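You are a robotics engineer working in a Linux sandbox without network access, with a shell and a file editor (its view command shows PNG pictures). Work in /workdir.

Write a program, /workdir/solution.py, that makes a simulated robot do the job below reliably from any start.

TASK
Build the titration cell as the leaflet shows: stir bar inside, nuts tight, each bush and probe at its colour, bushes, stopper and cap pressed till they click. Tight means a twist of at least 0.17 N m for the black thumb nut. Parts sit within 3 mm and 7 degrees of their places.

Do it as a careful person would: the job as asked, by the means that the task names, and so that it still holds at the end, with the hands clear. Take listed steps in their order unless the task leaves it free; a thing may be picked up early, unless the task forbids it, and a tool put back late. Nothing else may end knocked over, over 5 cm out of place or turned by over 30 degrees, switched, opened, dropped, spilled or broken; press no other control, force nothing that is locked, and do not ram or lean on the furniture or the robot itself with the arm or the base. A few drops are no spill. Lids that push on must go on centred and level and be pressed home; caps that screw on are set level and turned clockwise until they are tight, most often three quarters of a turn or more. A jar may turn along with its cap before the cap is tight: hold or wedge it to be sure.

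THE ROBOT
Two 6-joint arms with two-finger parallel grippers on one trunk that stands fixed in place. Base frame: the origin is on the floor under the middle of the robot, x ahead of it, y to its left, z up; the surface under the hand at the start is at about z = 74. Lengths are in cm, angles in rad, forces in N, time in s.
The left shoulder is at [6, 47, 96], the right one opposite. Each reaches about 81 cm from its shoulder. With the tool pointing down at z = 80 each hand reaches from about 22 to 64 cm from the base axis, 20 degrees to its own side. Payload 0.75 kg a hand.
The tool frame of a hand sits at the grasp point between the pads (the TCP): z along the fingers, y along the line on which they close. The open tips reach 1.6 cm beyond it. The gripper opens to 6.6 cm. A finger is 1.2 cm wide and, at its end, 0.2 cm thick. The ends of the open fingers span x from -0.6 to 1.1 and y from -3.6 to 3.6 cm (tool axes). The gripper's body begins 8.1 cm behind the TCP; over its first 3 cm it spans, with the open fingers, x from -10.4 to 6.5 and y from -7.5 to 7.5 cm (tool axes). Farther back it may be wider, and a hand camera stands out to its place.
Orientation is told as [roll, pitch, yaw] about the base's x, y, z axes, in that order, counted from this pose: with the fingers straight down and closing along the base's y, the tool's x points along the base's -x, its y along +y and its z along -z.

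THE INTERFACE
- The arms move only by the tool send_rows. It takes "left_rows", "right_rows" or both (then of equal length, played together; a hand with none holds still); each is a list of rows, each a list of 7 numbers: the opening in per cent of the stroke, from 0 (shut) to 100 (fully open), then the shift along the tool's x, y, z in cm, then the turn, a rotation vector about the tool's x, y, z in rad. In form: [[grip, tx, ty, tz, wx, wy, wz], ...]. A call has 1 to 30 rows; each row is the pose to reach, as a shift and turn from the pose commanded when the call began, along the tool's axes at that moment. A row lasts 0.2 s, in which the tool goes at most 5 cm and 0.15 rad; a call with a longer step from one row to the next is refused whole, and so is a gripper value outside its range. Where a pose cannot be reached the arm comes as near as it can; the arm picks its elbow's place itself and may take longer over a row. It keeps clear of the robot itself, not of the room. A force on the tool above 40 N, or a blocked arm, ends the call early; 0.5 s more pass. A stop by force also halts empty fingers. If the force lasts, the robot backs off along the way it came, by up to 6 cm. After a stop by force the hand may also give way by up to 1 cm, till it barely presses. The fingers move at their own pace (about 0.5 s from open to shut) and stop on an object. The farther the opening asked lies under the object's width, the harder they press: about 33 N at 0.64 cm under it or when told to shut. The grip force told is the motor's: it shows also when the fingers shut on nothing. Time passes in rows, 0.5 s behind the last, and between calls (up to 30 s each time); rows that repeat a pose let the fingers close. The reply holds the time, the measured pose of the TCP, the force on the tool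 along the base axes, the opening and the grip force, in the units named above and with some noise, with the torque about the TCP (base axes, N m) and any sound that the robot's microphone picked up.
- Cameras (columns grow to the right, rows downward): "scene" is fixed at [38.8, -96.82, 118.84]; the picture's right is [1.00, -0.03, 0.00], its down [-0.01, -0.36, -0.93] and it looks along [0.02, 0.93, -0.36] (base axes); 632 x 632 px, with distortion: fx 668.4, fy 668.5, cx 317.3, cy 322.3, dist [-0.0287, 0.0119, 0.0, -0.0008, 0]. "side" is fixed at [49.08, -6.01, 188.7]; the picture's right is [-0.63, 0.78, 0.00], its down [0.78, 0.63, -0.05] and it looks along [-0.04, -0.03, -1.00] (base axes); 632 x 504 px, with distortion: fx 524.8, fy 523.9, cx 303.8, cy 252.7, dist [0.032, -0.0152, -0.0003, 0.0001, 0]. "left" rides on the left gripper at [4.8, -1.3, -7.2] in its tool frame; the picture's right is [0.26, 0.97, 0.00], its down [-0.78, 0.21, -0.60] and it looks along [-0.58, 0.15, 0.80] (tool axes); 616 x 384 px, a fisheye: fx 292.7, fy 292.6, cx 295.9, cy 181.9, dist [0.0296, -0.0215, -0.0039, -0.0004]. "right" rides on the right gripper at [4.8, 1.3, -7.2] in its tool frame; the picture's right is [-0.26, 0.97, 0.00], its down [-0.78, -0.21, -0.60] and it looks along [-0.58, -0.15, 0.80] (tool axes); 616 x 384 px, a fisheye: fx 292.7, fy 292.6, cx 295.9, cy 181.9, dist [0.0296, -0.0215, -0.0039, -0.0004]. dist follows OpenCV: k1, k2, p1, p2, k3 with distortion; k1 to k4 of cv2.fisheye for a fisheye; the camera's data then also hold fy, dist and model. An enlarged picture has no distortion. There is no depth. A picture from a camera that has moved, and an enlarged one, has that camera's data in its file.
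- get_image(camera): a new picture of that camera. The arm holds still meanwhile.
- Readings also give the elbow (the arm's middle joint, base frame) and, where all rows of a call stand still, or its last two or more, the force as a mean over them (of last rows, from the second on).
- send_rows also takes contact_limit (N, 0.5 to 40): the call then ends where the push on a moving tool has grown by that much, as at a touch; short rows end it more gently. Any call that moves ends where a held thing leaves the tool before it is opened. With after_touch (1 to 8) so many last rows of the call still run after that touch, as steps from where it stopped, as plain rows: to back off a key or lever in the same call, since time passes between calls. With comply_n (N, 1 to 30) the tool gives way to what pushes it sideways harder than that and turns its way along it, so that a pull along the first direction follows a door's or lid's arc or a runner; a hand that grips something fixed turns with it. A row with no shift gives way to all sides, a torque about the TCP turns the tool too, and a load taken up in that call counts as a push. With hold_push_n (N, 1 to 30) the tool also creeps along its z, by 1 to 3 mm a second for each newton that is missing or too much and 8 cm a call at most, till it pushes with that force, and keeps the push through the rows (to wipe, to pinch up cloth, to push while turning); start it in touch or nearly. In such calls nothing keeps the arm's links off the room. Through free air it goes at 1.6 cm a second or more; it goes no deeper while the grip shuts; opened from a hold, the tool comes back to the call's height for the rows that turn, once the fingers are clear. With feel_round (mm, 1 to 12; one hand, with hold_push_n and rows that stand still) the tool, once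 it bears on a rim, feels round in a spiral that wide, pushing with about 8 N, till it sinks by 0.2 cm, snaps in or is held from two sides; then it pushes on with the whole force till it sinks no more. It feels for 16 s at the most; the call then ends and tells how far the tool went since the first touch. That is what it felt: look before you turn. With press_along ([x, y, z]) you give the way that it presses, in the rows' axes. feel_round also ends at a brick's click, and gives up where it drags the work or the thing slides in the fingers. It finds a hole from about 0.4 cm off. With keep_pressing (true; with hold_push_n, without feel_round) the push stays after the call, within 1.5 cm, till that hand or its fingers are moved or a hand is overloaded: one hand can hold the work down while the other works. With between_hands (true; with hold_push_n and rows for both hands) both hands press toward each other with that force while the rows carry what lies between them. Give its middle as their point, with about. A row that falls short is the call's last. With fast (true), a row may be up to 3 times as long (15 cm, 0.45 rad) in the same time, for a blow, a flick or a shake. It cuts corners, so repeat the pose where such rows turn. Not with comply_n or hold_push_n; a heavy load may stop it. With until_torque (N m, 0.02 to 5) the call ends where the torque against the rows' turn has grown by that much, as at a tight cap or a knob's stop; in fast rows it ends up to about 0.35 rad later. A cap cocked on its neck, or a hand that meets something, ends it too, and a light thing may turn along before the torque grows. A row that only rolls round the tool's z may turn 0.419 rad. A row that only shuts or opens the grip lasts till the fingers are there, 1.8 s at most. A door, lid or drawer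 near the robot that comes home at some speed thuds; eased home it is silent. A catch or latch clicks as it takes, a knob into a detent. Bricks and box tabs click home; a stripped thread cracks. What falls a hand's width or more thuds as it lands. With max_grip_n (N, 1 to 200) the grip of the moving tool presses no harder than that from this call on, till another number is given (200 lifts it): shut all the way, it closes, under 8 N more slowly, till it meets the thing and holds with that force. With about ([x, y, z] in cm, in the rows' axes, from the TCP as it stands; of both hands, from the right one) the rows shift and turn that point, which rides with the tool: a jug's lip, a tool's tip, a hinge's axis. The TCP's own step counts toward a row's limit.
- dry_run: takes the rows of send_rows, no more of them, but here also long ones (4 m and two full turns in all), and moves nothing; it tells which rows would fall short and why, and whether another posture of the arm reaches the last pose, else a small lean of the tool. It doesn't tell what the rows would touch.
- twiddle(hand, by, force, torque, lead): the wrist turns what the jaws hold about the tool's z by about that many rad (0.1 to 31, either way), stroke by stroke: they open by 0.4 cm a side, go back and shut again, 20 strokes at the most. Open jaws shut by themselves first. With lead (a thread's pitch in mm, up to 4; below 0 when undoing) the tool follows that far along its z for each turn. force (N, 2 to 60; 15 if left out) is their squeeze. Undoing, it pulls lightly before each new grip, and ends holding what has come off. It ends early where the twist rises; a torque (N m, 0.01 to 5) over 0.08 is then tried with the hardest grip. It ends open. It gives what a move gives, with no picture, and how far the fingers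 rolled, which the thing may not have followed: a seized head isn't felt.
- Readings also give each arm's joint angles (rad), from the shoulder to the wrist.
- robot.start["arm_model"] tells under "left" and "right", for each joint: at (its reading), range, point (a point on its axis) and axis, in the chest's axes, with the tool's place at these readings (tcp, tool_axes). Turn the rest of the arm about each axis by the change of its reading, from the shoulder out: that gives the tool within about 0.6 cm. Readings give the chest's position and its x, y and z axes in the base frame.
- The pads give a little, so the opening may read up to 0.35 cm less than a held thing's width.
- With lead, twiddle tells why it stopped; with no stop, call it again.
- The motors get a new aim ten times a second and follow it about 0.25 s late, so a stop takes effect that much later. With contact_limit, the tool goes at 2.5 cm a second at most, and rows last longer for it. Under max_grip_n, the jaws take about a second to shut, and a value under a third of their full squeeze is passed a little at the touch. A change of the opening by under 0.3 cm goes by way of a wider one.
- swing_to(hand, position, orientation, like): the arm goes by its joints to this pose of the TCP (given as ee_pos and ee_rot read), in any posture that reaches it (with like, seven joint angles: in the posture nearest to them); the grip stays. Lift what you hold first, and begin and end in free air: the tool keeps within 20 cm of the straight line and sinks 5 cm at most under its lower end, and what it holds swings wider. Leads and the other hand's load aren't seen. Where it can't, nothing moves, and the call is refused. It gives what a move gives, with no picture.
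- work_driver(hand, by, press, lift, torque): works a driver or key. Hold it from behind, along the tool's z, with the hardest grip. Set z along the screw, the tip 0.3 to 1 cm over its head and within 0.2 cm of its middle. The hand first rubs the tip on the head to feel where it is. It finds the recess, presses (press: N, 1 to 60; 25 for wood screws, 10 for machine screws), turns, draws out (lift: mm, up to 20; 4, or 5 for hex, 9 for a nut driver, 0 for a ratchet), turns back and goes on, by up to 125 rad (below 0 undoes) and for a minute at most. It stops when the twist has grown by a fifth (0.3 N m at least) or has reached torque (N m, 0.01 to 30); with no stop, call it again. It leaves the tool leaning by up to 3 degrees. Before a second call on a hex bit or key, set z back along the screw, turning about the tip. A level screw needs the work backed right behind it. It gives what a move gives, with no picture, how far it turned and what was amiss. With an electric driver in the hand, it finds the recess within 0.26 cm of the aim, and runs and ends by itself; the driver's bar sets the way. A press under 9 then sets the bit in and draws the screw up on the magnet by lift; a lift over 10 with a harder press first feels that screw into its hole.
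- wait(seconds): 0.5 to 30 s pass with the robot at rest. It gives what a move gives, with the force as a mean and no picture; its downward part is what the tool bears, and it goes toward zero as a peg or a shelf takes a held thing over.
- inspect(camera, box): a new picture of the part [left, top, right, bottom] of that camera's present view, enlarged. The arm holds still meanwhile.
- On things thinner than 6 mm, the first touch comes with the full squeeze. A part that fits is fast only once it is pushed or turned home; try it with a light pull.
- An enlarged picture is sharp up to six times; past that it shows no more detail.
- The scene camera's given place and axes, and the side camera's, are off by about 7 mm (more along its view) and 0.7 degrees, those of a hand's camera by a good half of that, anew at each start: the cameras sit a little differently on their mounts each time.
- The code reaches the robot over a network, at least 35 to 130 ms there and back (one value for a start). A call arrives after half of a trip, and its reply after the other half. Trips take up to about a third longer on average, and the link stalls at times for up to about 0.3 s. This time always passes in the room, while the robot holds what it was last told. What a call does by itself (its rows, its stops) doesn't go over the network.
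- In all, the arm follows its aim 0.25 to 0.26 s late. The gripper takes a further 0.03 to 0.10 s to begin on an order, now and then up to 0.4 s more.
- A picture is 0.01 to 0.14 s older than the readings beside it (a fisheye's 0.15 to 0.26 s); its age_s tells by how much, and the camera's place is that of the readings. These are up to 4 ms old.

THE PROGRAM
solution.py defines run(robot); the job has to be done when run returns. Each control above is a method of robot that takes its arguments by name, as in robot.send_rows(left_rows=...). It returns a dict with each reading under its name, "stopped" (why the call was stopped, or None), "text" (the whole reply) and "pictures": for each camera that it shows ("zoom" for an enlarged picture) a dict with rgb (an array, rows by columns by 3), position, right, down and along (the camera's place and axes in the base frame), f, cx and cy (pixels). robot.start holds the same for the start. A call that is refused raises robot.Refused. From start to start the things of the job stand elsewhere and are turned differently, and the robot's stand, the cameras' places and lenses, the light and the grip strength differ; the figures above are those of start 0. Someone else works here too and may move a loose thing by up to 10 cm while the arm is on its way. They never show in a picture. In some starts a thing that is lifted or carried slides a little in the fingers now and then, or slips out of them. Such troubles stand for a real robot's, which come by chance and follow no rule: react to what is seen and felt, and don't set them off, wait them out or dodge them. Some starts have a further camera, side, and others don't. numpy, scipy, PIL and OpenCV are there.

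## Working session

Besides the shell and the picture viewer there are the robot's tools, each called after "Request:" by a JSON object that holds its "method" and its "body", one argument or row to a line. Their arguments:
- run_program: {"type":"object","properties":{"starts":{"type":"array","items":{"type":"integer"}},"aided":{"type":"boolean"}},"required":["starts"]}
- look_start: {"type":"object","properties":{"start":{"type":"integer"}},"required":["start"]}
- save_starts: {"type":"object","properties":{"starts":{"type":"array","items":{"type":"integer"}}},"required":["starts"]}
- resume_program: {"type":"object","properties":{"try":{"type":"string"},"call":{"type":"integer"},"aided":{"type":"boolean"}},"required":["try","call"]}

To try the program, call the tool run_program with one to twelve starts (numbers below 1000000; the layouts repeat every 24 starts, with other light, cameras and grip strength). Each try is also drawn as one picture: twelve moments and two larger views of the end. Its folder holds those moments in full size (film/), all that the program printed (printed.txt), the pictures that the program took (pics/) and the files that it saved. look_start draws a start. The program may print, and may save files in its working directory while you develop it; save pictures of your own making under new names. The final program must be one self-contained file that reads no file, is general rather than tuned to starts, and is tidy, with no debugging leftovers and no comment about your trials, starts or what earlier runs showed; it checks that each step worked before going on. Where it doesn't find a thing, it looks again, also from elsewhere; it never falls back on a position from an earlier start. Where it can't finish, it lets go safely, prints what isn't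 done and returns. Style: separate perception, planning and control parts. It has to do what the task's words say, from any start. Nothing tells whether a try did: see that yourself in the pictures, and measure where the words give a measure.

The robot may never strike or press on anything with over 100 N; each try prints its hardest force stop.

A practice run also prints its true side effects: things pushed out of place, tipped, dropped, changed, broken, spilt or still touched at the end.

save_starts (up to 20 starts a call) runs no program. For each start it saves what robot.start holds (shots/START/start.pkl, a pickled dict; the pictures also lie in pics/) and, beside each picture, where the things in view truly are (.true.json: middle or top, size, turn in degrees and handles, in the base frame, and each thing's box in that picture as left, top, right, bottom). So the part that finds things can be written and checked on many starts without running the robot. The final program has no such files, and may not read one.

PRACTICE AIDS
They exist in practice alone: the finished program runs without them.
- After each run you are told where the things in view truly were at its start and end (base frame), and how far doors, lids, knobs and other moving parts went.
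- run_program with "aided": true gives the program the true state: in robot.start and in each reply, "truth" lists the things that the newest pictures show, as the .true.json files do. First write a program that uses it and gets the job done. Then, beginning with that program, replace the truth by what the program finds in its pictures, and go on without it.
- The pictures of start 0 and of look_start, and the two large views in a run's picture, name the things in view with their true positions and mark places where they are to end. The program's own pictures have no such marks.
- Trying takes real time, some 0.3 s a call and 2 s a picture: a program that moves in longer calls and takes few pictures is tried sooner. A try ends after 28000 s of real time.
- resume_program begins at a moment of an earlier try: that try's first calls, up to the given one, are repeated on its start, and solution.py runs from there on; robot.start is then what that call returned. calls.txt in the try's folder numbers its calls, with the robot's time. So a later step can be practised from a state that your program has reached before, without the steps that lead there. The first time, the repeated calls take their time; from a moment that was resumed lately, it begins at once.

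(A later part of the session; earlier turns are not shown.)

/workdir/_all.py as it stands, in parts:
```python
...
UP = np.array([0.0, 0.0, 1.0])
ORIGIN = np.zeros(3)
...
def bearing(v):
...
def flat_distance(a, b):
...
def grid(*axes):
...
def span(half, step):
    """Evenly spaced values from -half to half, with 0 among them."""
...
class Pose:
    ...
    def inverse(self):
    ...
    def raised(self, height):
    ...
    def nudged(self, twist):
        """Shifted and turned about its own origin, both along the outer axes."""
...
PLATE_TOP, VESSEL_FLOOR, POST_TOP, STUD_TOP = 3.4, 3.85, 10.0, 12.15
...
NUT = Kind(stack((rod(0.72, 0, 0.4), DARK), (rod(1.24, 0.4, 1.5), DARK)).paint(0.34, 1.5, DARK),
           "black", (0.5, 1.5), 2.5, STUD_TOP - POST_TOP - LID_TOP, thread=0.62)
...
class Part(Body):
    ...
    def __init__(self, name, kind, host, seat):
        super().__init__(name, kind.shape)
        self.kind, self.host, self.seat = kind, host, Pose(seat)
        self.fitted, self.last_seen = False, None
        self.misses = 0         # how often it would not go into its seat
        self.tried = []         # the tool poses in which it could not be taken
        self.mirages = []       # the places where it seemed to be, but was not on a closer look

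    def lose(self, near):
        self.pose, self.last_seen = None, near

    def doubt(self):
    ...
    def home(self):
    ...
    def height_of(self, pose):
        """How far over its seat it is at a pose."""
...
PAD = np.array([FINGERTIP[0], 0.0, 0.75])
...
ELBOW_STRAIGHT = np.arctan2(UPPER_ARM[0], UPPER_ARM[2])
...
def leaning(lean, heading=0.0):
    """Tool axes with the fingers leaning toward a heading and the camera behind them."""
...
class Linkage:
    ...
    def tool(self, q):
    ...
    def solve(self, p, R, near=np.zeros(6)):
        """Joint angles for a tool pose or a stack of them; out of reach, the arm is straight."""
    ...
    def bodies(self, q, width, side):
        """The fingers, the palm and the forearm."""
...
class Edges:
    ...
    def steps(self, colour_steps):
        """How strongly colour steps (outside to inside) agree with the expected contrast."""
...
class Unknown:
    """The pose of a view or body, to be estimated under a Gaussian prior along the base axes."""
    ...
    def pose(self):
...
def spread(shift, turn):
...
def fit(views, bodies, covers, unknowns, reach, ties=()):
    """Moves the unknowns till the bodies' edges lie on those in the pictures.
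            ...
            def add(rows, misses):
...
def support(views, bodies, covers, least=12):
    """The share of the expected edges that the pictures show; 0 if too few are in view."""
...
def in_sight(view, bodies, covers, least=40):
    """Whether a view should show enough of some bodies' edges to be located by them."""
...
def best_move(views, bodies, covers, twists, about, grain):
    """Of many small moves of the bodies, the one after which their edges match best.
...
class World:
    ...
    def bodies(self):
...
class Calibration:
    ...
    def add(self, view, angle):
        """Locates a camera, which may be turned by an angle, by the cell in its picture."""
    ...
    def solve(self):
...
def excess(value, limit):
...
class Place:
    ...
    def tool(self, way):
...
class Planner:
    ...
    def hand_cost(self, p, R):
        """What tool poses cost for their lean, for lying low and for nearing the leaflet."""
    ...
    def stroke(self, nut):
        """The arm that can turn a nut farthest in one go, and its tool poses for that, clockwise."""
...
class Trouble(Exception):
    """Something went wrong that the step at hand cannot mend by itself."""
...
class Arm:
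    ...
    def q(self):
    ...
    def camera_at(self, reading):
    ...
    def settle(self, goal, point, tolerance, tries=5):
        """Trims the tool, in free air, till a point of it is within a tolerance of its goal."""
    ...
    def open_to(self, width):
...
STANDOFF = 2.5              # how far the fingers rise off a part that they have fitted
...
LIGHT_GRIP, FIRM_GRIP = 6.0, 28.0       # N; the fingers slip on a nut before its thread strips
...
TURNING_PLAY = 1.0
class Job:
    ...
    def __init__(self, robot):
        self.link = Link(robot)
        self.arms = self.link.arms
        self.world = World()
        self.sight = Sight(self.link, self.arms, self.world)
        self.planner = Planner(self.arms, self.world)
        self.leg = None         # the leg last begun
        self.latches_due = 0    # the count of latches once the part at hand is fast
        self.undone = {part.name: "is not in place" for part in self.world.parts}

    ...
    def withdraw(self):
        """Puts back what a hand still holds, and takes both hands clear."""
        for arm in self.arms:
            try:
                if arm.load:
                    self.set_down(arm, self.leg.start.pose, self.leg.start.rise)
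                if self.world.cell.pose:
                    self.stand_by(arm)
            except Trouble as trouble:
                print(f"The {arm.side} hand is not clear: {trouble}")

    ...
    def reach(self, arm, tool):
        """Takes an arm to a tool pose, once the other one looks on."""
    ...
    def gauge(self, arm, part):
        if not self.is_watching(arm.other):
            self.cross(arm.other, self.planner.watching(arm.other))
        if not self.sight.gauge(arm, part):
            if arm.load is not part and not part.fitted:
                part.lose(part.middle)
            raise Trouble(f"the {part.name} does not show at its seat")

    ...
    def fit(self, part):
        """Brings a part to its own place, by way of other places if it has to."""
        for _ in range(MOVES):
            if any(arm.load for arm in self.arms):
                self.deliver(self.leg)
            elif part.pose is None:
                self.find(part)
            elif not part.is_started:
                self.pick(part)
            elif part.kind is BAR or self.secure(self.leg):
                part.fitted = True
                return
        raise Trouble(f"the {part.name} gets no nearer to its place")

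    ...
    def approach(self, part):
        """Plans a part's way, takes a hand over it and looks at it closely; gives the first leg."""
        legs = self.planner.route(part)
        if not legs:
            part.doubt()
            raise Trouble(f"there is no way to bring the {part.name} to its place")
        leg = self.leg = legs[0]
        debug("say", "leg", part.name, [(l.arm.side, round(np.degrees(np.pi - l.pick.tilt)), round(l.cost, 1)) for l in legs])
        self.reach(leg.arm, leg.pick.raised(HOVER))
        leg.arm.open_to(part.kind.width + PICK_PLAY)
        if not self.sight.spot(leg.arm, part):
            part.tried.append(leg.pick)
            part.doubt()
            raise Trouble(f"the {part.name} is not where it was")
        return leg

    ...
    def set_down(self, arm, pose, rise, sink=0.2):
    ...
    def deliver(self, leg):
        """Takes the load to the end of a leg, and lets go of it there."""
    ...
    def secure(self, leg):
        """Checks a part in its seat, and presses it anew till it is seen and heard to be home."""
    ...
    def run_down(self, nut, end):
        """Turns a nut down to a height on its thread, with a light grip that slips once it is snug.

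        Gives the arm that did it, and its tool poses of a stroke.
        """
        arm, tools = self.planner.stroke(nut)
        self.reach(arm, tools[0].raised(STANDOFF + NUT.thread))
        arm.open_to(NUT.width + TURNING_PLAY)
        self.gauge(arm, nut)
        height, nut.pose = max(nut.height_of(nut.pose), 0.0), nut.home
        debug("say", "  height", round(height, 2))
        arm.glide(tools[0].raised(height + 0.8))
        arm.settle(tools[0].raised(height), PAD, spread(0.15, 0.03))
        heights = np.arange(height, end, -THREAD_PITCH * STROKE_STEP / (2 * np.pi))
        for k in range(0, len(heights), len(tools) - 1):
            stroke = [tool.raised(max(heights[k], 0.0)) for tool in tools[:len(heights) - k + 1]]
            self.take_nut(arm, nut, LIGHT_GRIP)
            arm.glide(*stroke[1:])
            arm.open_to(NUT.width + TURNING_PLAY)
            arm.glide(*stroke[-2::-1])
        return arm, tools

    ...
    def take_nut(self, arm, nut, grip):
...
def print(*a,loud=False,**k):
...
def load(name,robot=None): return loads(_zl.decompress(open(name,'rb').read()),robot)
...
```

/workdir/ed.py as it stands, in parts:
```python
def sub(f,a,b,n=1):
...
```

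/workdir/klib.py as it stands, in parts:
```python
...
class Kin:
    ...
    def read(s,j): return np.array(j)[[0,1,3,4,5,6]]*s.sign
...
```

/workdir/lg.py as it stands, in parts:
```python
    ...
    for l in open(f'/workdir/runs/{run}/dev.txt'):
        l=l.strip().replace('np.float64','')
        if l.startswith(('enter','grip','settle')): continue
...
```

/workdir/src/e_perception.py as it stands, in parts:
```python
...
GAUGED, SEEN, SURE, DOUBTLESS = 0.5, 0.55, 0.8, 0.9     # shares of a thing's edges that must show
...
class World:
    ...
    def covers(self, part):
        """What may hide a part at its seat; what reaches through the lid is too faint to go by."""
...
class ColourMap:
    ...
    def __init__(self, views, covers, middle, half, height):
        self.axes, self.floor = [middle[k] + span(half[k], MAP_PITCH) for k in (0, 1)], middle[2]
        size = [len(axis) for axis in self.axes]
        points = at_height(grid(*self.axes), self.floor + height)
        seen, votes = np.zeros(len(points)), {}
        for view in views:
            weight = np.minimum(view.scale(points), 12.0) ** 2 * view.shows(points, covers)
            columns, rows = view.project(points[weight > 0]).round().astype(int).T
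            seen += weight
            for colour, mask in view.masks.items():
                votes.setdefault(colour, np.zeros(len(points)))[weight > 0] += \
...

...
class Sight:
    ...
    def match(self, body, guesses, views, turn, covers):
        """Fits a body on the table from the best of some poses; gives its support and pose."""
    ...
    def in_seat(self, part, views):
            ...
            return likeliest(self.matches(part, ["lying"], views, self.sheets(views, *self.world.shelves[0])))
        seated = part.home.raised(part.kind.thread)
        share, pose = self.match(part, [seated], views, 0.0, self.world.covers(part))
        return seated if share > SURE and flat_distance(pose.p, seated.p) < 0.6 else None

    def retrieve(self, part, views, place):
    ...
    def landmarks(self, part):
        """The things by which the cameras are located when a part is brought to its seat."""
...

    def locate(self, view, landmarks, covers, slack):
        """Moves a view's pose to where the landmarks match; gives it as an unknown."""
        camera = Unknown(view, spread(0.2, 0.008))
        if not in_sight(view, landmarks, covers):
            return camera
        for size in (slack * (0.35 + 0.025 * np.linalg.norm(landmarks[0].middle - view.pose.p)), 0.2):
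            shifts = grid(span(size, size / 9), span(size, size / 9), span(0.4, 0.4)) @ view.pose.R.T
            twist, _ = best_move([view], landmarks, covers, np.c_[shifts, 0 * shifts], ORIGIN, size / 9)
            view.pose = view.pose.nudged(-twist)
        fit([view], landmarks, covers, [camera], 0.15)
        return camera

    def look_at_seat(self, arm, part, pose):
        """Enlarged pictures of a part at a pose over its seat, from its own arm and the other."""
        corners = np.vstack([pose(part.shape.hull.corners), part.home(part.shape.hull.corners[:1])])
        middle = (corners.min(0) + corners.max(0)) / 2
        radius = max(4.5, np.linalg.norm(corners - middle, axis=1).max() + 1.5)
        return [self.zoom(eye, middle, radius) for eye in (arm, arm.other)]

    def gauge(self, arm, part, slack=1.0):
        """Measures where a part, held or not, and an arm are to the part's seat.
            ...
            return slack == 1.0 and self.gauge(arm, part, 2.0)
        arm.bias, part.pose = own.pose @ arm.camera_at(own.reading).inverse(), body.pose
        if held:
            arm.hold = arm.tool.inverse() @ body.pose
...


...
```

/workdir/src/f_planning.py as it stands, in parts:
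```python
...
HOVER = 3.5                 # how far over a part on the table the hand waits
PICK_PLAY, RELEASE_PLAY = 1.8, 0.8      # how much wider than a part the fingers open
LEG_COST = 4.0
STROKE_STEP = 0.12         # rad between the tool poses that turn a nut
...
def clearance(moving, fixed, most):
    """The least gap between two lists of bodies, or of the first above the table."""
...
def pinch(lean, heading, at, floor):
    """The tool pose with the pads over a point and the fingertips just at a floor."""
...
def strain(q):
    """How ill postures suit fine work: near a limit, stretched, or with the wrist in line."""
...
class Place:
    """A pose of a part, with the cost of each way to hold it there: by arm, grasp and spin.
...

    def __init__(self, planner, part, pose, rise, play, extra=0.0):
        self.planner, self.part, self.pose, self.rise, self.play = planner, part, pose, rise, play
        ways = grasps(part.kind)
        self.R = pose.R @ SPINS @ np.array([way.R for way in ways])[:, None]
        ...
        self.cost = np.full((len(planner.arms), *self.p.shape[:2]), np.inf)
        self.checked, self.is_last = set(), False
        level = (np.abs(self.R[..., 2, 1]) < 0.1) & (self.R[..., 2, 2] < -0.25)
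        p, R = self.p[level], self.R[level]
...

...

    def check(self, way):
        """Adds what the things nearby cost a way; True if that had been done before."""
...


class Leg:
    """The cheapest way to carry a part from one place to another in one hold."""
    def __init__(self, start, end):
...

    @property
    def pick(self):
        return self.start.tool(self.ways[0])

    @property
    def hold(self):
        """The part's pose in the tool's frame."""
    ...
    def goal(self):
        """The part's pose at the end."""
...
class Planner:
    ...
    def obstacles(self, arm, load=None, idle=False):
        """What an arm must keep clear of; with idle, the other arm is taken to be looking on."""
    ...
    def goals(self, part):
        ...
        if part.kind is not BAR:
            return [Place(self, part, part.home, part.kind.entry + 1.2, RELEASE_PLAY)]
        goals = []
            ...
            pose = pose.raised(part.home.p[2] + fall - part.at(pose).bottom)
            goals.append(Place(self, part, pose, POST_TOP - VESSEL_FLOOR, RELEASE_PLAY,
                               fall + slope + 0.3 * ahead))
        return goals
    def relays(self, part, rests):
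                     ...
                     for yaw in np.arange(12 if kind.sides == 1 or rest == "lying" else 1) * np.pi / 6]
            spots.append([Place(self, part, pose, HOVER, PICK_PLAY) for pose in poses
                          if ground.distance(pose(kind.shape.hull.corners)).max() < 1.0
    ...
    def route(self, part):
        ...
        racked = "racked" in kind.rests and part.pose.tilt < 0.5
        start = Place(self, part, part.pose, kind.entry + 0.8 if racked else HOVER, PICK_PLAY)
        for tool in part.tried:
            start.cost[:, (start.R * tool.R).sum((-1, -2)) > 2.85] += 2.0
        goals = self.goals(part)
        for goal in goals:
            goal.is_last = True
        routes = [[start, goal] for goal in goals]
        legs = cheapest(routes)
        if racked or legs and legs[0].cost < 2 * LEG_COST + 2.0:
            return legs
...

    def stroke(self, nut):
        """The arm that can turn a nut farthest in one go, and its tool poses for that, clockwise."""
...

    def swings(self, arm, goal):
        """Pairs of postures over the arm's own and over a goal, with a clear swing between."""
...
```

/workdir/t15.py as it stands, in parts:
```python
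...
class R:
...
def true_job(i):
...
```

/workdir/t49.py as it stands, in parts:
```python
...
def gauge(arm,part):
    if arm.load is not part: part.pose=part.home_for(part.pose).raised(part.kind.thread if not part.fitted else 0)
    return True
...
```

```bash
cd /workdir; export OMP_NUM_THREADS=1; cat t15.py; cat ed.py; cat mk.py; cat x/full.py
```

```text
from dev import *
import tab,time
C={**pickle.load(open('cells0.pkl','rb')),**pickle.load(open('cells1.pkl','rb'))};C[15]=np.array([48,10,74.])
NAME={'long stir bar':'stir bar','cell lid':'lid','blue electrode':'blue probe','yellow temperature probe':'yellow probe','red dosing tip':'red probe','green gas frit':'green probe','orange drying tube':'orange probe','orange drying tube cap':'cap','purple stopper':'stopper'}
class R:
    Refused=Exception
def true_job(i):
    R.start=pickle.load(open(f'shots/{i}/start.pkl','rb'));j=Job(R);w=j.world
    w.cell.pose=Pose([round((C[i][0]-3)/5)*5+3,round(C[i][1]/5)*5,74]);P={p.name:p for p in w.parts};nuts=['left thumb nut','right thumb nut']
    for t in tab.truth(i):
        n=nuts.pop(0) if 'nut' in t['name'] else NAME.get(t['name'],t['name'].replace('port ',''));p=P[n]
        pose=Pose(R=rot_z(np.radians(t['yaw'])+(np.pi/2 if n=='lid' else 0)))@list(p.kind.rests.values())[0]
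        p.pose=pose.shifted((t['centre']-p.at(pose).middle)*[1,1,0]+UP*74)
    for p in w.parts:
        if p.pose is None: p.pose=Pose(w.cell.pose.p+[-18,-8*(1+w.parts.index(p)%3),0])@list(p.kind.rests.values())[0];print('unseen',p.name)
    w.fixtures=[rack_around([p.pose.p[:2] for p in w.parts if 'probe' in p.name]),Body('block',BLOCK,Pose(w.cell.pose.p+[-15,-17,0]))]
    w.ground=slab(outline(np.vstack([b.pose(b.shape.hull.corners) for b in w.bodies])[:,:2]),0,148)
    for a in j.arms: a.reading=j.planner.watching(a)
    return j
def show(l): return f"{l.arm.side[0].upper()}{np.degrees(np.pi-l.pick.tilt):.0f}"
if __name__=='__main__':
  for i in eval(sys.argv[1]):
    j=true_job(i);out=[];t0=time.time()
    for step in j.world.steps:
        for p in sorted(step,key=lambda p:-flat_distance(p.home.p,j.arms[1].linkage.shoulder)):
            t=time.time();legs=j.planner.route(p);n=''.join(x[0] for x in p.name.split())
            out.append(n+':'+('NONE' if not legs else '+'.join(map(show,legs))+f'={sum(l.cost-LEG_COST for l in legs):.1f}')+(f'({time.time()-t:.0f}s)' if time.time()-t>2 else ''))
            p.pose=p.home if p.kind is not BAR else Pose(p.home.p)@BAR.rests['lying']
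    print(i,j.world.cell.pose.p[:2],' '.join(out),round(time.time()-t0),flush=True)
def sub(f,a,b,n=1):
    f=f if '/' in f or f.endswith('.py') else __import__('glob').glob(f'/workdir/src/{f}_*.py')[0]
    s=open(f).read();assert s.count(a)>=1,(f,a);open(f,'w').write(s.replace(a,b) if n==0 else s.replace(a,b,n))
import sys,glob
src='\n\n'.join(open(f).read() for f in sorted(glob.glob('/workdir/src/*.py')))
if len(sys.argv)>1:
    src+='\n\n'+open('/workdir/hook.py').read()+'\n'+open(sys.argv[1]).read()+'\nRESUME=%r\n'%((sys.argv[2],int(sys.argv[3])) if len(sys.argv)>2 else None,)
compile(src,'solution.py','exec');open('/workdir/solution.py','w').write(src)
VERBOSE={'grip','enter'}
def main(job):
    job.run()
```

```bash
cd /workdir; export OMP_NUM_THREADS=1; cat > t55.py <<'E'
from t15 import *
seen=set()
for i in range(24):
    j=true_job(i);c=tuple(j.world.cell.pose.p[:2])
    if c in seen: continue
    seen.add(c);out=[]
    for p in j.world.steps[2]:
        a,tools=j.planner.stroke(p);q=np.array([a.linkage.solve(t.p+UP*.6,t.R) for t in tools])
        out.append(f"{a.side[0]} n{len(tools)} lean{np.degrees(np.pi-tools[0].tilt):.0f} bend {q[:,2].min()-ELBOW_STRAIGHT:.2f}")
    print(c,out)
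E
python3 t55.py 2>&1 | sed 's/np.float64//g'
python3 - <<'E'
import sys;sys.path.insert(0,'/workdir')
from ed import sub
sub('f','''    cost = ((excess(0.75, bend) / 0.35) ** 2 + 3.0''','''    cost = ((excess(0.9, bend) / 0.25) ** 2 + 3.0''')
sub('f','''self.hand_cost(tool.p[None], tool.R[None])[0] > 2.0
''','''self.hand_cost(tool.p[None], tool.R[None])[0] > 1.3
''')
E
echo; python3 t55.py 2>&1 | sed 's/np.float64//g'
```

```text
((48.0), (0.0)) ['l n27 lean5 bend 0.35', 'r n27 lean5 bend 0.35']
((58.0), (-5.0)) ['l n11 lean40 bend 0.39', 'r n19 lean35 bend 0.39']
((53.0), (-5.0)) ['l n17 lean40 bend 0.38', 'r n25 lean15 bend 0.31']
((48.0), (-5.0)) ['l n21 lean30 bend 0.33', 'r n27 lean5 bend 0.74']
((58.0), (0.0)) ['l n15 lean35 bend 0.34', 'r n15 lean35 bend 0.34']
((48.0), (-10.0)) ['r n19 lean25 bend 0.34', 'r n27 lean5 bend 0.97']
((53.0), (0.0)) ['l n19 lean25 bend 0.35', 'r n19 lean25 bend 0.35']
((53.0), (-10.0)) ['r n15 lean35 bend 0.39', 'r n27 lean5 bend 0.62']
((48.0), (10.0)) ['l n27 lean5 bend 0.97', 'l n19 lean25 bend 0.33']
((43.0), (-10.0)) ['r n25 lean10 bend 0.32', 'r n27 lean5 bend 1.22']
((43.0), (0.0)) ['l n27 lean5 bend 0.77', 'r n27 lean5 bend 0.77']

((48.0), (0.0)) ['l n21 lean20 bend 0.65', 'r n21 lean20 bend 0.65']
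((58.0), (-5.0)) ['l n5 lean40 bend 0.67', 'r n15 lean35 bend 0.70']
((53.0), (-5.0)) ['l n13 lean40 bend 0.70', 'r n21 lean30 bend 0.68']
((48.0), (-5.0)) ['l n17 lean35 bend 0.72', 'r n27 lean5 bend 0.74']
((58.0), (0.0)) ['l n11 lean40 bend 0.74', 'r n11 lean40 bend 0.75']
((48.0), (-10.0)) ['r n17 lean35 bend 0.68', 'r n27 lean5 bend 0.97']
((53.0), (0.0)) ['l n17 lean35 bend 0.69', 'r n17 lean35 bend 0.69']
((53.0), (-10.0)) ['r n13 lean40 bend 0.67', 'r n25 lean15 bend 0.67']
((48.0), (10.0)) ['l n27 lean5 bend 0.97', 'l n17 lean35 bend 0.68']
((43.0), (-10.0)) ['r n21 lean25 bend 0.65', 'r n27 lean5 bend 1.22']
((43.0), (0.0)) ['l n27 lean5 bend 0.77', 'r n27 lean5 bend 0.77']
```

```bash
cd /workdir; export OMP_NUM_THREADS=1; python3 - <<'E'
import sys,re;sys.path.insert(0,'/workdir')
from ed import sub
s=open('/workdir/src/f_planning.py').read()
a=s.index('    def stroke(self, nut):');b=s.index('    def swings(self')
s=s[:a]+'''    def arc(self, arm, nut, lean, limit):
        """The tool poses, clockwise, in which an arm can hold a nut with a lean, up to a cost."""
        at, tools = nut.home.p, []
        ahead = bearing(at - arm.linkage.shoulder)
        for sense in (1, -1):
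            tools.reverse()
            q = arm.linkage.solve(at, leaning(lean, ahead))
            for turn in np.arange(sense < 0, 14) * STROKE_STEP * sense:
                tool = pinch(lean, ahead + turn, at, at[2] + NUT.band[0])
                before, q = q, arm.linkage.solve(tool.p + UP * 0.6, tool.R, q)
                if (strain(q) + self.hand_cost(tool.p[None], tool.R[None])[0] > limit
                        or abs(q[4]) < 0.25 or turn and np.abs(q - before).max() > 0.3):
                    break
                tools.append(tool)
        return tools

    def stroke(self, nut):
        """The arm that can turn a nut farthest in one go, and its tool poses for that."""
        for limit in (1.3, 2.5, 4.0, 7.0):
            arcs = [(np.cos(lean), arm, self.arc(arm, nut, lean, limit))
                    for arm in self.arms for lean in np.radians(np.arange(5, 56, 5))]
            _, arm, tools = max(arcs, key=lambda arc: arc[0] * len(arc[2]))
            if len(tools) > 8:
                break
        return arm, tools

'''+s[b:]
open('/workdir/src/f_planning.py','w').write(s)
E
cat >> t55.py <<'E'
print([round(bearing(t.axis),2) for t in tools])
E
python3 t55.py 2>&1 | sed 's/np.float64//g'; python3 - <<'E'
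import sys;sys.path.insert(0,'/workdir')
from t15 import *
print({i:tuple(true_job(i).world.cell.pose.p[:2].tolist()) for i in range(24)})
E
```

```text
((48.0), (0.0)) ['l n21 lean20 bend 0.65', 'r n21 lean20 bend 0.65']
((58.0), (-5.0)) ['l n9 lean40 bend 0.52', 'r n15 lean35 bend 0.70']
((53.0), (-5.0)) ['l n13 lean40 bend 0.70', 'r n21 lean30 bend 0.68']
((48.0), (-5.0)) ['l n17 lean35 bend 0.72', 'r n27 lean5 bend 0.74']
((58.0), (0.0)) ['l n11 lean40 bend 0.74', 'r n11 lean40 bend 0.75']
((48.0), (-10.0)) ['r n17 lean35 bend 0.68', 'r n27 lean5 bend 0.97']
((53.0), (0.0)) ['l n17 lean35 bend 0.69', 'r n17 lean35 bend 0.69']
((53.0), (-10.0)) ['r n13 lean40 bend 0.67', 'r n25 lean15 bend 0.67']
((48.0), (10.0)) ['l n27 lean5 bend 0.97', 'l n17 lean35 bend 0.68']
((43.0), (-10.0)) ['r n21 lean25 bend 0.65', 'r n27 lean5 bend 1.22']
((43.0), (0.0)) ['l n27 lean5 bend 0.77', 'r n27 lean5 bend 0.77']
[(2.36), (2.24), (2.12), (2.0), (1.88), (1.76), (1.64), (1.52), (1.4), (1.28), (1.16), (1.04), (0.92), (0.8), (0.68), (0.56), (0.44), (0.32), (0.2), (0.08), (-0.04), (-0.16), (-0.28), (-0.4), (-0.52), (-0.64), (-0.76)]
{0: (48.0, 0.0), 1: (58.0, -5.0), 2: (53.0, -5.0), 3: (48.0, -5.0), 4: (53.0, -5.0), 5: (58.0, 0.0), 6: (48.0, -10.0), 7: (48.0, 0.0), 8: (48.0, -10.0), 9: (53.0, 0.0), 10: (48.0, -10.0), 11: (48.0, -10.0), 12: (53.0, 0.0), 13: (48.0, 0.0), 14: (53.0, -10.0), 15: (48.0, 10.0), 16: (53.0, -10.0), 17: (48.0, -5.0), 18: (43.0, -10.0), 19: (48.0, -10.0), 20: (53.0, -5.0), 21: (48.0, 0.0), 22: (48.0, 0.0), 23: (43.0, 0.0)}
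```

```bash
cd /workdir; export OMP_NUM_THREADS=1; python3 t15.py 'range(0,24,2)' > /tmp/old_a.txt 2>&1 &
cd /workdir; export OMP_NUM_THREADS=1; sleep 3; python3 t15.py 'range(1,24,2)' > /tmp/old_b.txt 2>&1; wait; sort -n /tmp/old_a.txt /tmp/old_b.txt | cut -c1-330
```

```text
0 [48.  0.] sb:L20+R28=3.5(9s) l:L28=-0.1 ltn:L35=-0.2 rtn:L48=1.2 ob:L28=-0.2 bb:L42=0.2 gb:R28=0.6 yb:L35=0.1 rb:R28=0.0 s:L35=-0.2 op:R35=0.2 bp:R35=0.1 gp:R28=-0.1 yp:R28=-0.4 rp:R28=-0.3 c:R42=-0.2 11
1 [58. -5.] sb:L20+R35=3.7(4s) l:L54=2.2 ltn:L48=0.4 rtn:L20+R35=-0.6 ob:L54=1.4 bb:L20+R42=0.3 gb:R42=0.2 yb:R35=0.2 rb:R28=-0.0 s:R48=0.2 op:R48=0.3 bp:R48=0.6 gp:R42=-0.1 yp:R35=-0.1 rp:R35=-0.3 c:R48=0.5 6
2 [53. -5.] sb:R28=3.7 l:L35+L48=2.9 ltn:L42=-0.1 rtn:R35=-0.3 ob:R35=-0.2 bb:L54=5.2 gb:R28=0.1 yb:R42=0.2 rb:R20=-0.3 s:R28=-0.2 op:R35=-0.2 bp:R35=-0.1 gp:R42=0.2 yp:R28=-0.4 rp:R28=-0.4 c:R42=-0.1 2
3 [48. -5.] sb:L35=5.2 l:L28+R28=0.2 ltn:L35=0.2 rtn:L54=3.7 ob:L35=0.1 bb:L42=1.3 gb:R20=-0.1 yb:L48=0.4 rb:R28=0.6 s:R20=-0.3 op:R28=-0.4 bp:R28=-0.4 gp:R28=-0.4 yp:R28=-0.4 rp:R28=-0.4 c:R42=-0.2 3
4 [53. -5.] sb:L28+R28=3.0(2s) l:L48=0.6 ltn:L42=-0.2 rtn:R28=-0.4 ob:R35=-0.1 bb:L54=5.1 gb:R42=0.3 yb:L48=2.7 rb:R20=-0.3 s:R42=-0.1 op:R35=-0.2 bp:R35=-0.1 gp:R35=-0.3 yp:R28=-0.4 rp:R28=-0.3 c:R42=-0.2 3
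5 [58.  0.] sb:L42=6.2 l:L48=3.0 ltn:L42=-0.2 rtn:R42=-0.1 ob:L42=0.9 bb:L54=4.0 gb:R48=0.5 yb:L54=3.2 rb:R35=0.2 s:L48=0.5 op:R54=1.5 bp:R54=1.5 gp:R48=0.5 yp:R48=0.5 rp:R42=0.2 c:R54=2.3 3
6 [ 48. -10.] sb:R10=3.6 l:L48=0.8 ltn:L35=0.4 rtn:R20=-0.3 ob:R35=-0.0 bb:L20+R28=-0.7 gb:R20=0.0 yb:R28=-0.3 rb:R20=-0.2 s:R10=-0.1 op:R28=-0.4 bp:R28=-0.4 gp:R28=-0.4 yp:R28=-0.4 rp:R28=-0.3 c:R42=-0.2 2
7 [48.  0.] sb:L28=2.9 l:L28=-0.4 ltn:L20=-0.2 rtn:R35=-0.3 ob:L28=-0.2 bb:L42=0.1 gb:R42=0.1 yb:L42=0.1 rb:R20=-0.3 s:L35=0.1 op:R35=0.0 bp:R35=-0.1 gp:R35=-0.3 yp:R28=-0.4 rp:R28=-0.4 c:R42=-0.2 2
8 [ 48. -10.] sb:R10=2.4 l:L48=0.7 ltn:L35=0.0 rtn:R35=-0.2 ob:R20=-0.2 bb:R54=3.3 gb:R10=0.2 yb:R28=-0.2 rb:R20=-0.1 s:R20=-0.2 op:R28=-0.4 bp:R28=-0.4 gp:R28=-0.4 yp:R20=-0.2 rp:R20=-0.3 c:R35=-0.3 2
9 [53.  0.] sb:R35+L35=4.0(3s) l:L35=0.0 ltn:L28=0.1 rtn:L48=2.8 ob:L35=0.2 bb:L42=0.3 gb:R35=0.7 yb:R35=-0.2 rb:R28=-0.4 s:L35=-0.1 op:R48=0.5 bp:R48=0.6 gp:R42=-0.1 yp:R35=-0.3 rp:R35=-0.3 c:R48=0.7 4
10 [ 48. -10.] sb:R0=3.5 l:L48=0.9 ltn:L42=0.2 rtn:R20=-0.3 ob:R28=-0.4 bb:L20+R28=-0.7 gb:R10=0.2 yb:R28=-0.3 rb:R28=0.5 s:R20=-0.2 op:R28=-0.4 bp:R28=-0.4 gp:R28=-0.2 yp:R28=-0.4 rp:R28=-0.3 c:R20=0.3 4
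11 [ 48. -10.] sb:R10=1.7 l:L20+L48=0.6 ltn:R35=-0.3 rtn:R28=-0.4 ob:R28=-0.3 bb:L20+R28=-0.5 gb:R10=0.2 yb:R35=-0.2 rb:R20=-0.3 s:R20=-0.3 op:R28=-0.4 bp:R28=-0.4 gp:R28=-0.3 yp:R20=-0.2 rp:R20=-0.3 c:R20=0.3 2
12 [53.  0.] sb:L35=4.1 l:L35=0.1 ltn:L42=-0.2 rtn:R35=0.8 ob:L35=0.0 bb:L42=0.5 gb:R35=0.7 yb:L48=0.5 rb:R28=-0.3 s:R35=0.0 op:R48=0.4 bp:R48=0.3 gp:R42=-0.1 yp:R35=-0.3 rp:R35=-0.3 c:R48=0.6 2
13 [48.  0.] sb:L28=3.0 l:L28=-0.3 ltn:L20=0.3 rtn:L42=0.5 ob:L20=-0.1 bb:L42=0.1 gb:R42=0.1 yb:R28=-0.0 rb:R20=-0.3 s:L28=-0.1 op:R35=0.0 bp:R35=-0.1 gp:R28=-0.0 yp:R28=-0.4 rp:R28=-0.4 c:R42=-0.2 2
14 [ 53. -10.] sb:R10=3.7 l:L42+L54=4.2 ltn:R35=-0.3 rtn:R28=-0.4 ob:R28=-0.2 bb:R48=0.9 gb:R35=-0.1 yb:R28=-0.3 rb:R20=-0.3 s:R35=0.0 op:R28=-0.4 bp:R35=-0.3 gp:R28=-0.2 yp:R28=-0.4 rp:R28=-0.4 c:R35=-0.3 1
15 [48. 10.] sb:L10=1.6 l:L20=0.3 ltn:L0=0.4 rtn:L28=0.3 ob:L20=-0.2 bb:L35=0.1 gb:R48=1.1 yb:L42=-0.0 rb:R42=0.6 s:L28=-0.4 op:R62=1.6 bp:R54=1.7 gp:R54=1.9 yp:R42=0.4 rp:R42=0.2 c:R54=3.3 2
16 [ 53. -10.] sb:L20+R20=2.1 l:L54=2.2 ltn:L42=0.5 rtn:R35=-0.1 ob:L48=2.5 bb:R42=0.1 gb:R20=-0.2 yb:L20+R28=-0.7 rb:R20=-0.3 s:R20=-0.3 op:R28=-0.4 bp:R35=-0.4 gp:R28=-0.4 yp:R28=-0.4 rp:R28=-0.3 c:R42=-0.2 3
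17 [48. -5.] sb:R28+R20=3.2(3s) l:L20+L42=1.0 ltn:R35=-0.3 rtn:L54=3.9 ob:R35=-0.2 bb:L42=1.0 gb:R20=-0.0 yb:R28=-0.3 rb:R20=-0.3 s:R42=-0.2 op:R28=-0.4 bp:R28=-0.3 gp:R28=-0.4 yp:R28=-0.4 rp:R28=-0.3 c:R42=-0.2 5
18 [ 43. -10.] sb:R28=2.9 l:L42=0.3 ltn:L28=0.2 rtn:R20=-0.3 ob:R20=0.1 bb:L42=2.1 gb:R10=0.4 yb:L48=1.2 rb:R20=0.6 s:R10=0.0 op:R28=-0.3 bp:R28=-0.4 gp:R28=-0.2 yp:R20=-0.3 rp:R20=-0.3 c:R20=0.6 5
19 [ 48. -10.] sb:R10=2.1 l:L48=1.1 ltn:R35=-0.4 rtn:R20=-0.3 ob:R28=-0.4 bb:R42=0.2 gb:R20=-0.2 yb:R42=0.7 rb:R20=-0.2 s:R20=0.1 op:R28=-0.4 bp:R28=-0.4 gp:R28=-0.4 yp:R28=-0.4 rp:R28=-0.4 c:R20=-0.0 2
20 [53. -5.] sb:L48=6.8(2s) l:L48=0.8 ltn:L42=-0.2 rtn:L20+R28=-0.7 ob:R42=-0.2 bb:R35=-0.3 gb:R42=0.2 yb:L54=3.2 rb:R20=-0.3 s:R42=0.1 op:R35=-0.1 bp:R35=0.0 gp:R28=-0.3 yp:R28=-0.3 rp:R28=-0.4 c:R42=-0.0 3
21 [48.  0.] sb:L28=3.6 l:L42=1.6 ltn:L35=-0.2 rtn:L42=0.7 ob:L20=-0.0 bb:L42=0.3 gb:R42=0.7 yb:L42=-0.2 rb:L35=-0.1 s:L28=-0.3 op:R35=0.1 bp:R35=-0.0 gp:R28=-0.0 yp:R28=-0.4 rp:R28=-0.3 c:R42=-0.1 2
22 [48.  0.] sb:L42=3.1 l:L28=-0.3 ltn:L42=-0.1 rtn:L42=0.9 ob:R35=-0.2 bb:L42=0.4 gb:R42=0.3 yb:L42=-0.1 rb:R20=-0.1 s:L28=-0.3 op:R35=-0.0 bp:R35=-0.1 gp:R35=-0.2 yp:R28=-0.4 rp:R28=-0.4 c:R42=-0.2 2
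23 [43.  0.] sb:L10=4.4 l:L20=1.0 ltn:L20=0.4 rtn:L42=-0.1 ob:R28=-0.0 bb:L35=0.1 gb:R20=0.2 yb:R28=-0.2 rb:R20=-0.3 s:L35=-0.1 op:R28=-0.3 bp:R28=-0.3 gp:R28=-0.4 yp:R28=-0.4 rp:R28=-0.3 c:R35=1.0 3
```

```bash
cd /workdir; export OMP_NUM_THREADS=1; python3 - <<'E'
import sys,re;sys.path.insert(0,'/workdir')
from ed import sub
s=open('/workdir/src/f_planning.py').read()
a=s.index('    def check(self, way):');b=s.index('class Leg:')
s=s[:a]+'''    def crowding(self, way, play):
        """What the things nearby cost a way, with the fingers wider than the part by a play."""
        arm, part = self.planner.arms[way[0]], self.part
        fixed, gaps = self.planner.obstacles(arm, part, idle=True), []
        for height in (0.0, *np.linspace(0.35, self.rise, 7)):
            tool = self.tool(way).raised(height)
            fingers, *rest = arm.linkage.bodies(arm.linkage.solve(tool.p, tool.R),
                                                part.kind.width + play, arm.side)
            near, far = clearance([fingers], fixed, 0.5), clearance(rest, [*fixed, part.at(self.pose)], 2.5)
            if near < 0.05 or far < 0.6:
                return np.inf
            gaps.append((near, far))
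        near, far = np.min(gaps[1:], 0)
        return (4.0 if self.is_last else 10.0) * (0.5 - near) + 0.6 * (2.5 - far) - 0.2

    def check(self, way):
        """Chooses the fingers' play for a way and adds its crowding; True if done before."""
        if way in self.plays:
            return True
        play = RELEASE_PLAY if self.is_last else PICK_PLAY
        cost = self.crowding(way, play)
        if cost > 1.0 and not self.is_last:
            cost, play = min((cost, play), (self.crowding(way, NARROW_PLAY) + 1.0, NARROW_PLAY))
        self.cost[way] += cost
        self.plays[way] = play
        return False


'''+s[b:]
open('/workdir/src/f_planning.py','w').write(s)
sub('f','''    def __init__(self, planner, part, pose, rise, play, extra=0.0):
        self.planner, self.part, self.pose, self.rise, self.play = planner, part, pose, rise, play
''','''    def __init__(self, planner, part, pose, rise, is_last=False, extra=0.0):
        self.planner, self.part, self.pose, self.rise = planner, part, pose, rise
        self.is_last, self.plays = is_last, {}
''')
sub('f','''        self.checked, self.is_last = set(), False
''','')
sub('f','''PICK_PLAY, RELEASE_PLAY = 1.8, 0.8      # how much wider than a part the fingers open
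LEG_COST = 4.0''','''PICK_PLAY, NARROW_PLAY, RELEASE_PLAY = 1.8, 1.1, 0.8    # how much wider than a part the fingers open
LEG_COST = 2.7''')
sub('f','part.kind.entry + 1.2, RELEASE_PLAY)]','part.kind.entry + 1.2, is_last=True)]')
sub('f','''POST_TOP - VESSEL_FLOOR, RELEASE_PLAY,
                               fall + slope + 0.3 * ahead))''','''POST_TOP - VESSEL_FLOOR, is_last=True,
                               extra=fall + slope + 0.3 * ahead))''')
sub('f','Place(self, part, pose, HOVER, PICK_PLAY)','Place(self, part, pose, HOVER)')
sub('f','kind.entry + 0.8 if racked else HOVER, PICK_PLAY)','kind.entry + 0.8 if racked else HOVER)')
sub('f','''        for goal in goals:
            goal.is_last = True
''','')
sub('f','> 2.85] += 2.0','> 2.85] += 3.0')
sub('f','legs[0].cost < 2 * LEG_COST + 2.0','legs[0].cost < 2 * LEG_COST - 0.5')
sub('f','''    @property
    def hold(self):''','''    @property
    def opening(self):
        return self.start.part.kind.width + self.start.plays[self.ways[0]]

    @property
    def hold(self):''')
sub('h','leg.arm.open_to(part.kind.width + PICK_PLAY)','leg.arm.open_to(leg.opening)')
sub('t15.py','''{np.degrees(np.pi-l.pick.tilt):.0f}"''','''{np.degrees(np.pi-l.pick.tilt):.0f}"+'n'*(l.start.plays[l.ways[0]]<1.5)''')
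E
python3 t15.py 'range(0,24,2)' > /tmp/old_a.txt 2>&1 &
cd /workdir; export OMP_NUM_THREADS=1; sleep 3; python3 t15.py 'range(1,24,2)' > /tmp/old_b.txt 2>&1; wait; sort -n /tmp/old_a.txt /tmp/old_b.txt | sed -E 's/ [a-z]+:[LR][0-9]+=(-0\.[0-9]|0\.[0-4])//g' | cut -c1-330
```

```text
0 [48.  0.] sb:L20+R28=3.5(8s) rtn:L48=1.2 gb:R28=0.6 11
1 [58. -5.] sb:L20+R35=3.7(8s) l:L54=2.2 rtn:L20+R35=-0.6 ob:L54=1.4 bb:L20+R42=0.8 bp:R48=0.6 c:R48=0.5 11
2 [53. -5.] sb:R28=3.7(3s) l:L35+L48=2.9 bb:L20+R35=-0.2 5
3 [48. -5.] sb:L35=5.2(3s) l:L28+R35=0.4 rtn:L20+R28=-0.5 bb:L42=1.3 rb:R28=0.7 7
4 [53. -5.] sb:L28+R28=3.0(2s) l:L48=0.6 bb:L20+R35=-0.1 yb:L20+R28=-0.3 5
5 [58.  0.] sb:L42=6.2 l:L48=3.0 ob:L42=0.9 bb:L54=4.0 gb:R48=0.5 yb:L54=3.2 s:L48=0.5 op:R54=1.5 bp:R54=1.5 gp:R48=0.5 yp:R48=0.5 c:R54=2.3 5
6 [ 48. -10.] sb:R10=3.6(4s) l:L48=0.8 bb:L20+R28=-0.6 6
7 [48.  0.] sb:L28=2.8(3s) 5
8 [ 48. -10.] sb:R10=2.4(4s) l:L48=0.7 bb:L28+R28=-0.1 7
9 [53.  0.] sb:R35+L35=4.0(3s) rtn:L48=2.8 gb:R35=0.7 op:R48=0.5 bp:R48=0.6 c:R48=0.7 4
10 [ 48. -10.] sb:R0=3.5(5s) l:L48=0.9 bb:L20+R20=-0.5 rb:R28=0.5 10
11 [ 48. -10.] sb:R10=1.7 l:L20+L48=0.6 bb:L20+R28=-0.1 5
12 [53.  0.] sb:L35=4.1(2s) rtn:R35=0.8 bb:L42=0.5 gb:R35=0.7 yb:L48=0.5 c:R48=0.6 4
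13 [48.  0.] sb:L28=3.0(4s) rtn:L42=0.5 7
14 [ 53. -10.] sb:R10=3.7(2s) l:L42+L54=4.2 bb:R48=1.6 4
15 [48. 10.] sb:L10=1.6 gb:R48=1.1 rb:R42=0.6 op:R62=1.6 bp:R54=1.7 gp:R54=1.9 c:R20+L28=-0.4 5
16 [ 53. -10.] sb:L20+R20=2.1(3s) l:L54=2.2 ltn:L42=0.5 ob:L54=3.5 bb:R42=1.0 yb:L20+R28=-0.5 5
17 [48. -5.] sb:R28+R20=3.2(5s) l:L20+L42=1.0 rtn:L10+R28=-0.2 bb:L42=1.0 8
18 [ 43. -10.] sb:R28=2.9(6s) bb:L42=2.1 yb:L48=1.2 rb:R20=0.6 c:R20=0.6 11
19 [ 48. -10.] sb:R10=2.1 l:L48=1.1 bb:R42=0.7 yb:R48=0.9 3
20 [53. -5.] sb:L20+R28=2.8(2s) l:L48=0.8 rtn:L20+R28=-0.7 yb:L28+R28=-0.2 5
21 [48.  0.] sb:L28=3.5(5s) l:L42=1.6 rtn:L42=0.7 gb:R28=0.9 8
22 [48.  0.] sb:L42=3.1(4s) rtn:L42=0.9 gb:R42=0.5 6
23 [43.  0.] sb:L10=4.4(6s) l:L20=1.0 c:R35=1.0 10
```

```bash
cd /workdir; export OMP_NUM_THREADS=1; (python3 t47.py /tmp/g_old.pkl '030_start[0-5]' '.' > /dev/null 2>&1 &) ; sleep 5; python3 - <<'E'
import sys,re;sys.path.insert(0,'/workdir')
from ed import sub
s=open('/workdir/src/e_perception.py').read()
a=s.index('    def locate(self');b=s.index('    def look_at_seat')
s=s[:a]+'''    def locate(self, view, landmarks, covers, slack):
        """Moves a view's pose to where the landmarks match; gives it as an unknown."""
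        camera, found = Unknown(view, spread(0.2, 0.008)), []
        if not in_sight(view, landmarks, covers):
            return camera
        wide = slack * (0.35 + 0.025 * np.linalg.norm(landmarks[0].middle - view.pose.p))
        for sizes in ((), (0.2,), (wide, 0.2)):
            view.pose = camera.prior
            for size in sizes:
                shifts = grid(span(size, size / 9), span(size, size / 9), span(0.4, 0.4)) @ view.pose.R.T
                twist, _ = best_move([view], landmarks, covers, np.c_[shifts, 0 * shifts], ORIGIN, size / 9)
                view.pose = view.pose.nudged(-twist)
            fit([view], landmarks, covers, [camera], 0.15)
            found.append((support([view], landmarks, covers), view.pose))
            if found[-1][0] > DOUBTLESS:
                break
        view.pose = max(found, key=lambda match: match[0])[1]
        return camera

'''+s[b:]
open('/workdir/src/e_perception.py','w').write(s)
sub('e','''        arm.bias, part.pose = own.pose @ arm.camera_at(own.reading).inverse(), body.pose
''','''        for view in views:
            view.arm.bias = view.pose @ view.arm.camera_at(view.reading).inverse()
        part.pose = body.pose
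''')
sub('e','''        seated = part.home.raised(part.kind.thread)
        share, pose = self.match(part, [seated], views, 0.0, self.world.covers(part))
        return seated if share > SURE and flat_distance(pose.p, seated.p) < 0.6 else None
''','''        seated = [part.home.raised(height) for height in {0.0, part.kind.thread / 2, part.kind.thread}]
        share, pose = self.match(part, seated, views, 0.0, self.world.covers(part))
        if share > SURE and flat_distance(pose.p, part.home.p) < 0.6:
            return part.home.raised(part.height_of(pose))
        return None
''')
sub('b','''        self.fitted, self.last_seen = False, None
''','''        self.fitted, self.last_seen = False, None
        self.leg = None         # the leg of its way that was last begun
''')
sub('b','''        self.pose, self.last_seen = None, near
''','''        self.pose, self.last_seen, self.fitted = None, near, False
''')
sub('h','''        self.leg = None         # the leg last begun
''','')
sub('h','self.set_down(arm, self.leg.start.pose, self.leg.start.rise)','self.set_down(arm, arm.load.leg.start.pose, arm.load.leg.start.rise)')
sub('h','if arm.load is not part and not part.fitted:','if arm.load is not part:')
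sub('h','self.deliver(self.leg)','self.deliver(part.leg)')
sub('h','self.secure(self.leg)','self.secure(part.leg)')
sub('h','leg = self.leg = legs[0]','leg = part.leg = legs[0]')
sub('h','''        arm, tools = self.planner.stroke(nut)
        self.reach(arm, tools[0].raised(STANDOFF + NUT.thread))
        arm.open_to(NUT.width + TURNING_PLAY)
        self.gauge(arm, nut)
''','''        if not nut.fitted:
            self.fit(nut)
        arm, tools = self.planner.stroke(nut)
        self.reach(arm, tools[0].raised(STANDOFF + NUT.thread))
        arm.open_to(NUT.width + TURNING_PLAY)
        self.gauge(arm, nut)
        if not nut.is_down:
            nut.fitted = False
            raise Trouble(f"the {nut.name} is not on its thread")
''')
sub('h','''            self.take_nut(arm, nut, LIGHT_GRIP)
''','''            arm.settle(stroke[0], PAD, spread(0.3, 0.05))
            self.take_nut(arm, nut, LIGHT_GRIP)
''')
E
python3 t52.py 030_start5 4 5 6 7
```

```text
4 left 0 0.00 -> 0.00 [0. 0. 0. 0. 0. 0.]
4 right 302 0.60 -> 0.84 [-0.    0.06  0.02 -0.21  0.05 -0.06]
  gauge#1 lid [0.99 0.84 0.84]
5 left 19 1.00 -> 1.00 [0. 0. 0. 0. 0. 0.]
5 right 173 0.64 -> 0.79 [-0.06 -0.01 -0.09 -0.12 -0.17  0.07]
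  gauge#2 lid [1.   0.79 0.78]
6 left 16 1.00 -> 1.00 [0. 0. 0. 0. 0. 0.]
6 right 175 0.64 -> 0.74 [-0.06  0.01 -0.07 -0.13 -0.13  0.03]
  gauge#3 lid [0.99 0.77 0.76]
7 left 16 0.81 -> 0.81 [0. 0. 0. 0. 0. 0.]
7 right 178 0.61 -> 0.75 [-0.07 -0.01 -0.09 -0.12 -0.17  0.07]
  gauge#4 lid [0.99 0.78 0.77]
```

```bash
cd /workdir; export OMP_NUM_THREADS=1; cat t48.py; timeout 560 python3 t47.py /tmp/g_new.pkl '030_start[0-5]' '.' >/dev/null; ls -la /tmp/g_old.pkl /tmp/g_new.pkl
```

```text
import pickle,sys,numpy as np
np.set_printoptions(precision=2,suppress=True,linewidth=200)
a,b=[pickle.load(open(f,'rb')) for f in sys.argv[1:3]];thr=float(sys.argv[3])
for k in a:
    if k in b:
        x,y=a[k],b[k]
        if np.abs(x[4]-y[4])[:3].max()>thr or min(y[3][:2])<0.8: print(k[0][5:],k[1],x[0],'HF'[not x[1]],np.array(x[3][:2]),x[4][:3],'->',np.array(y[3][:2]),y[4][:3],'piv %.2f'%y[6][1])
print(len(a),'time',np.mean([x[5] for x in a.values()]),np.mean([x[5] for x in b.values()]),'share',np.mean([x[3][0] for x in a.values()]),np.mean([x[3][0] for x in b.values()]))
-rw-r--r-- 1 agent agent 37195 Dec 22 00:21 /tmp/g_new.pkl
-rw-r--r-- 1 agent agent 37195 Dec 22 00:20 /tmp/g_old.pkl
```

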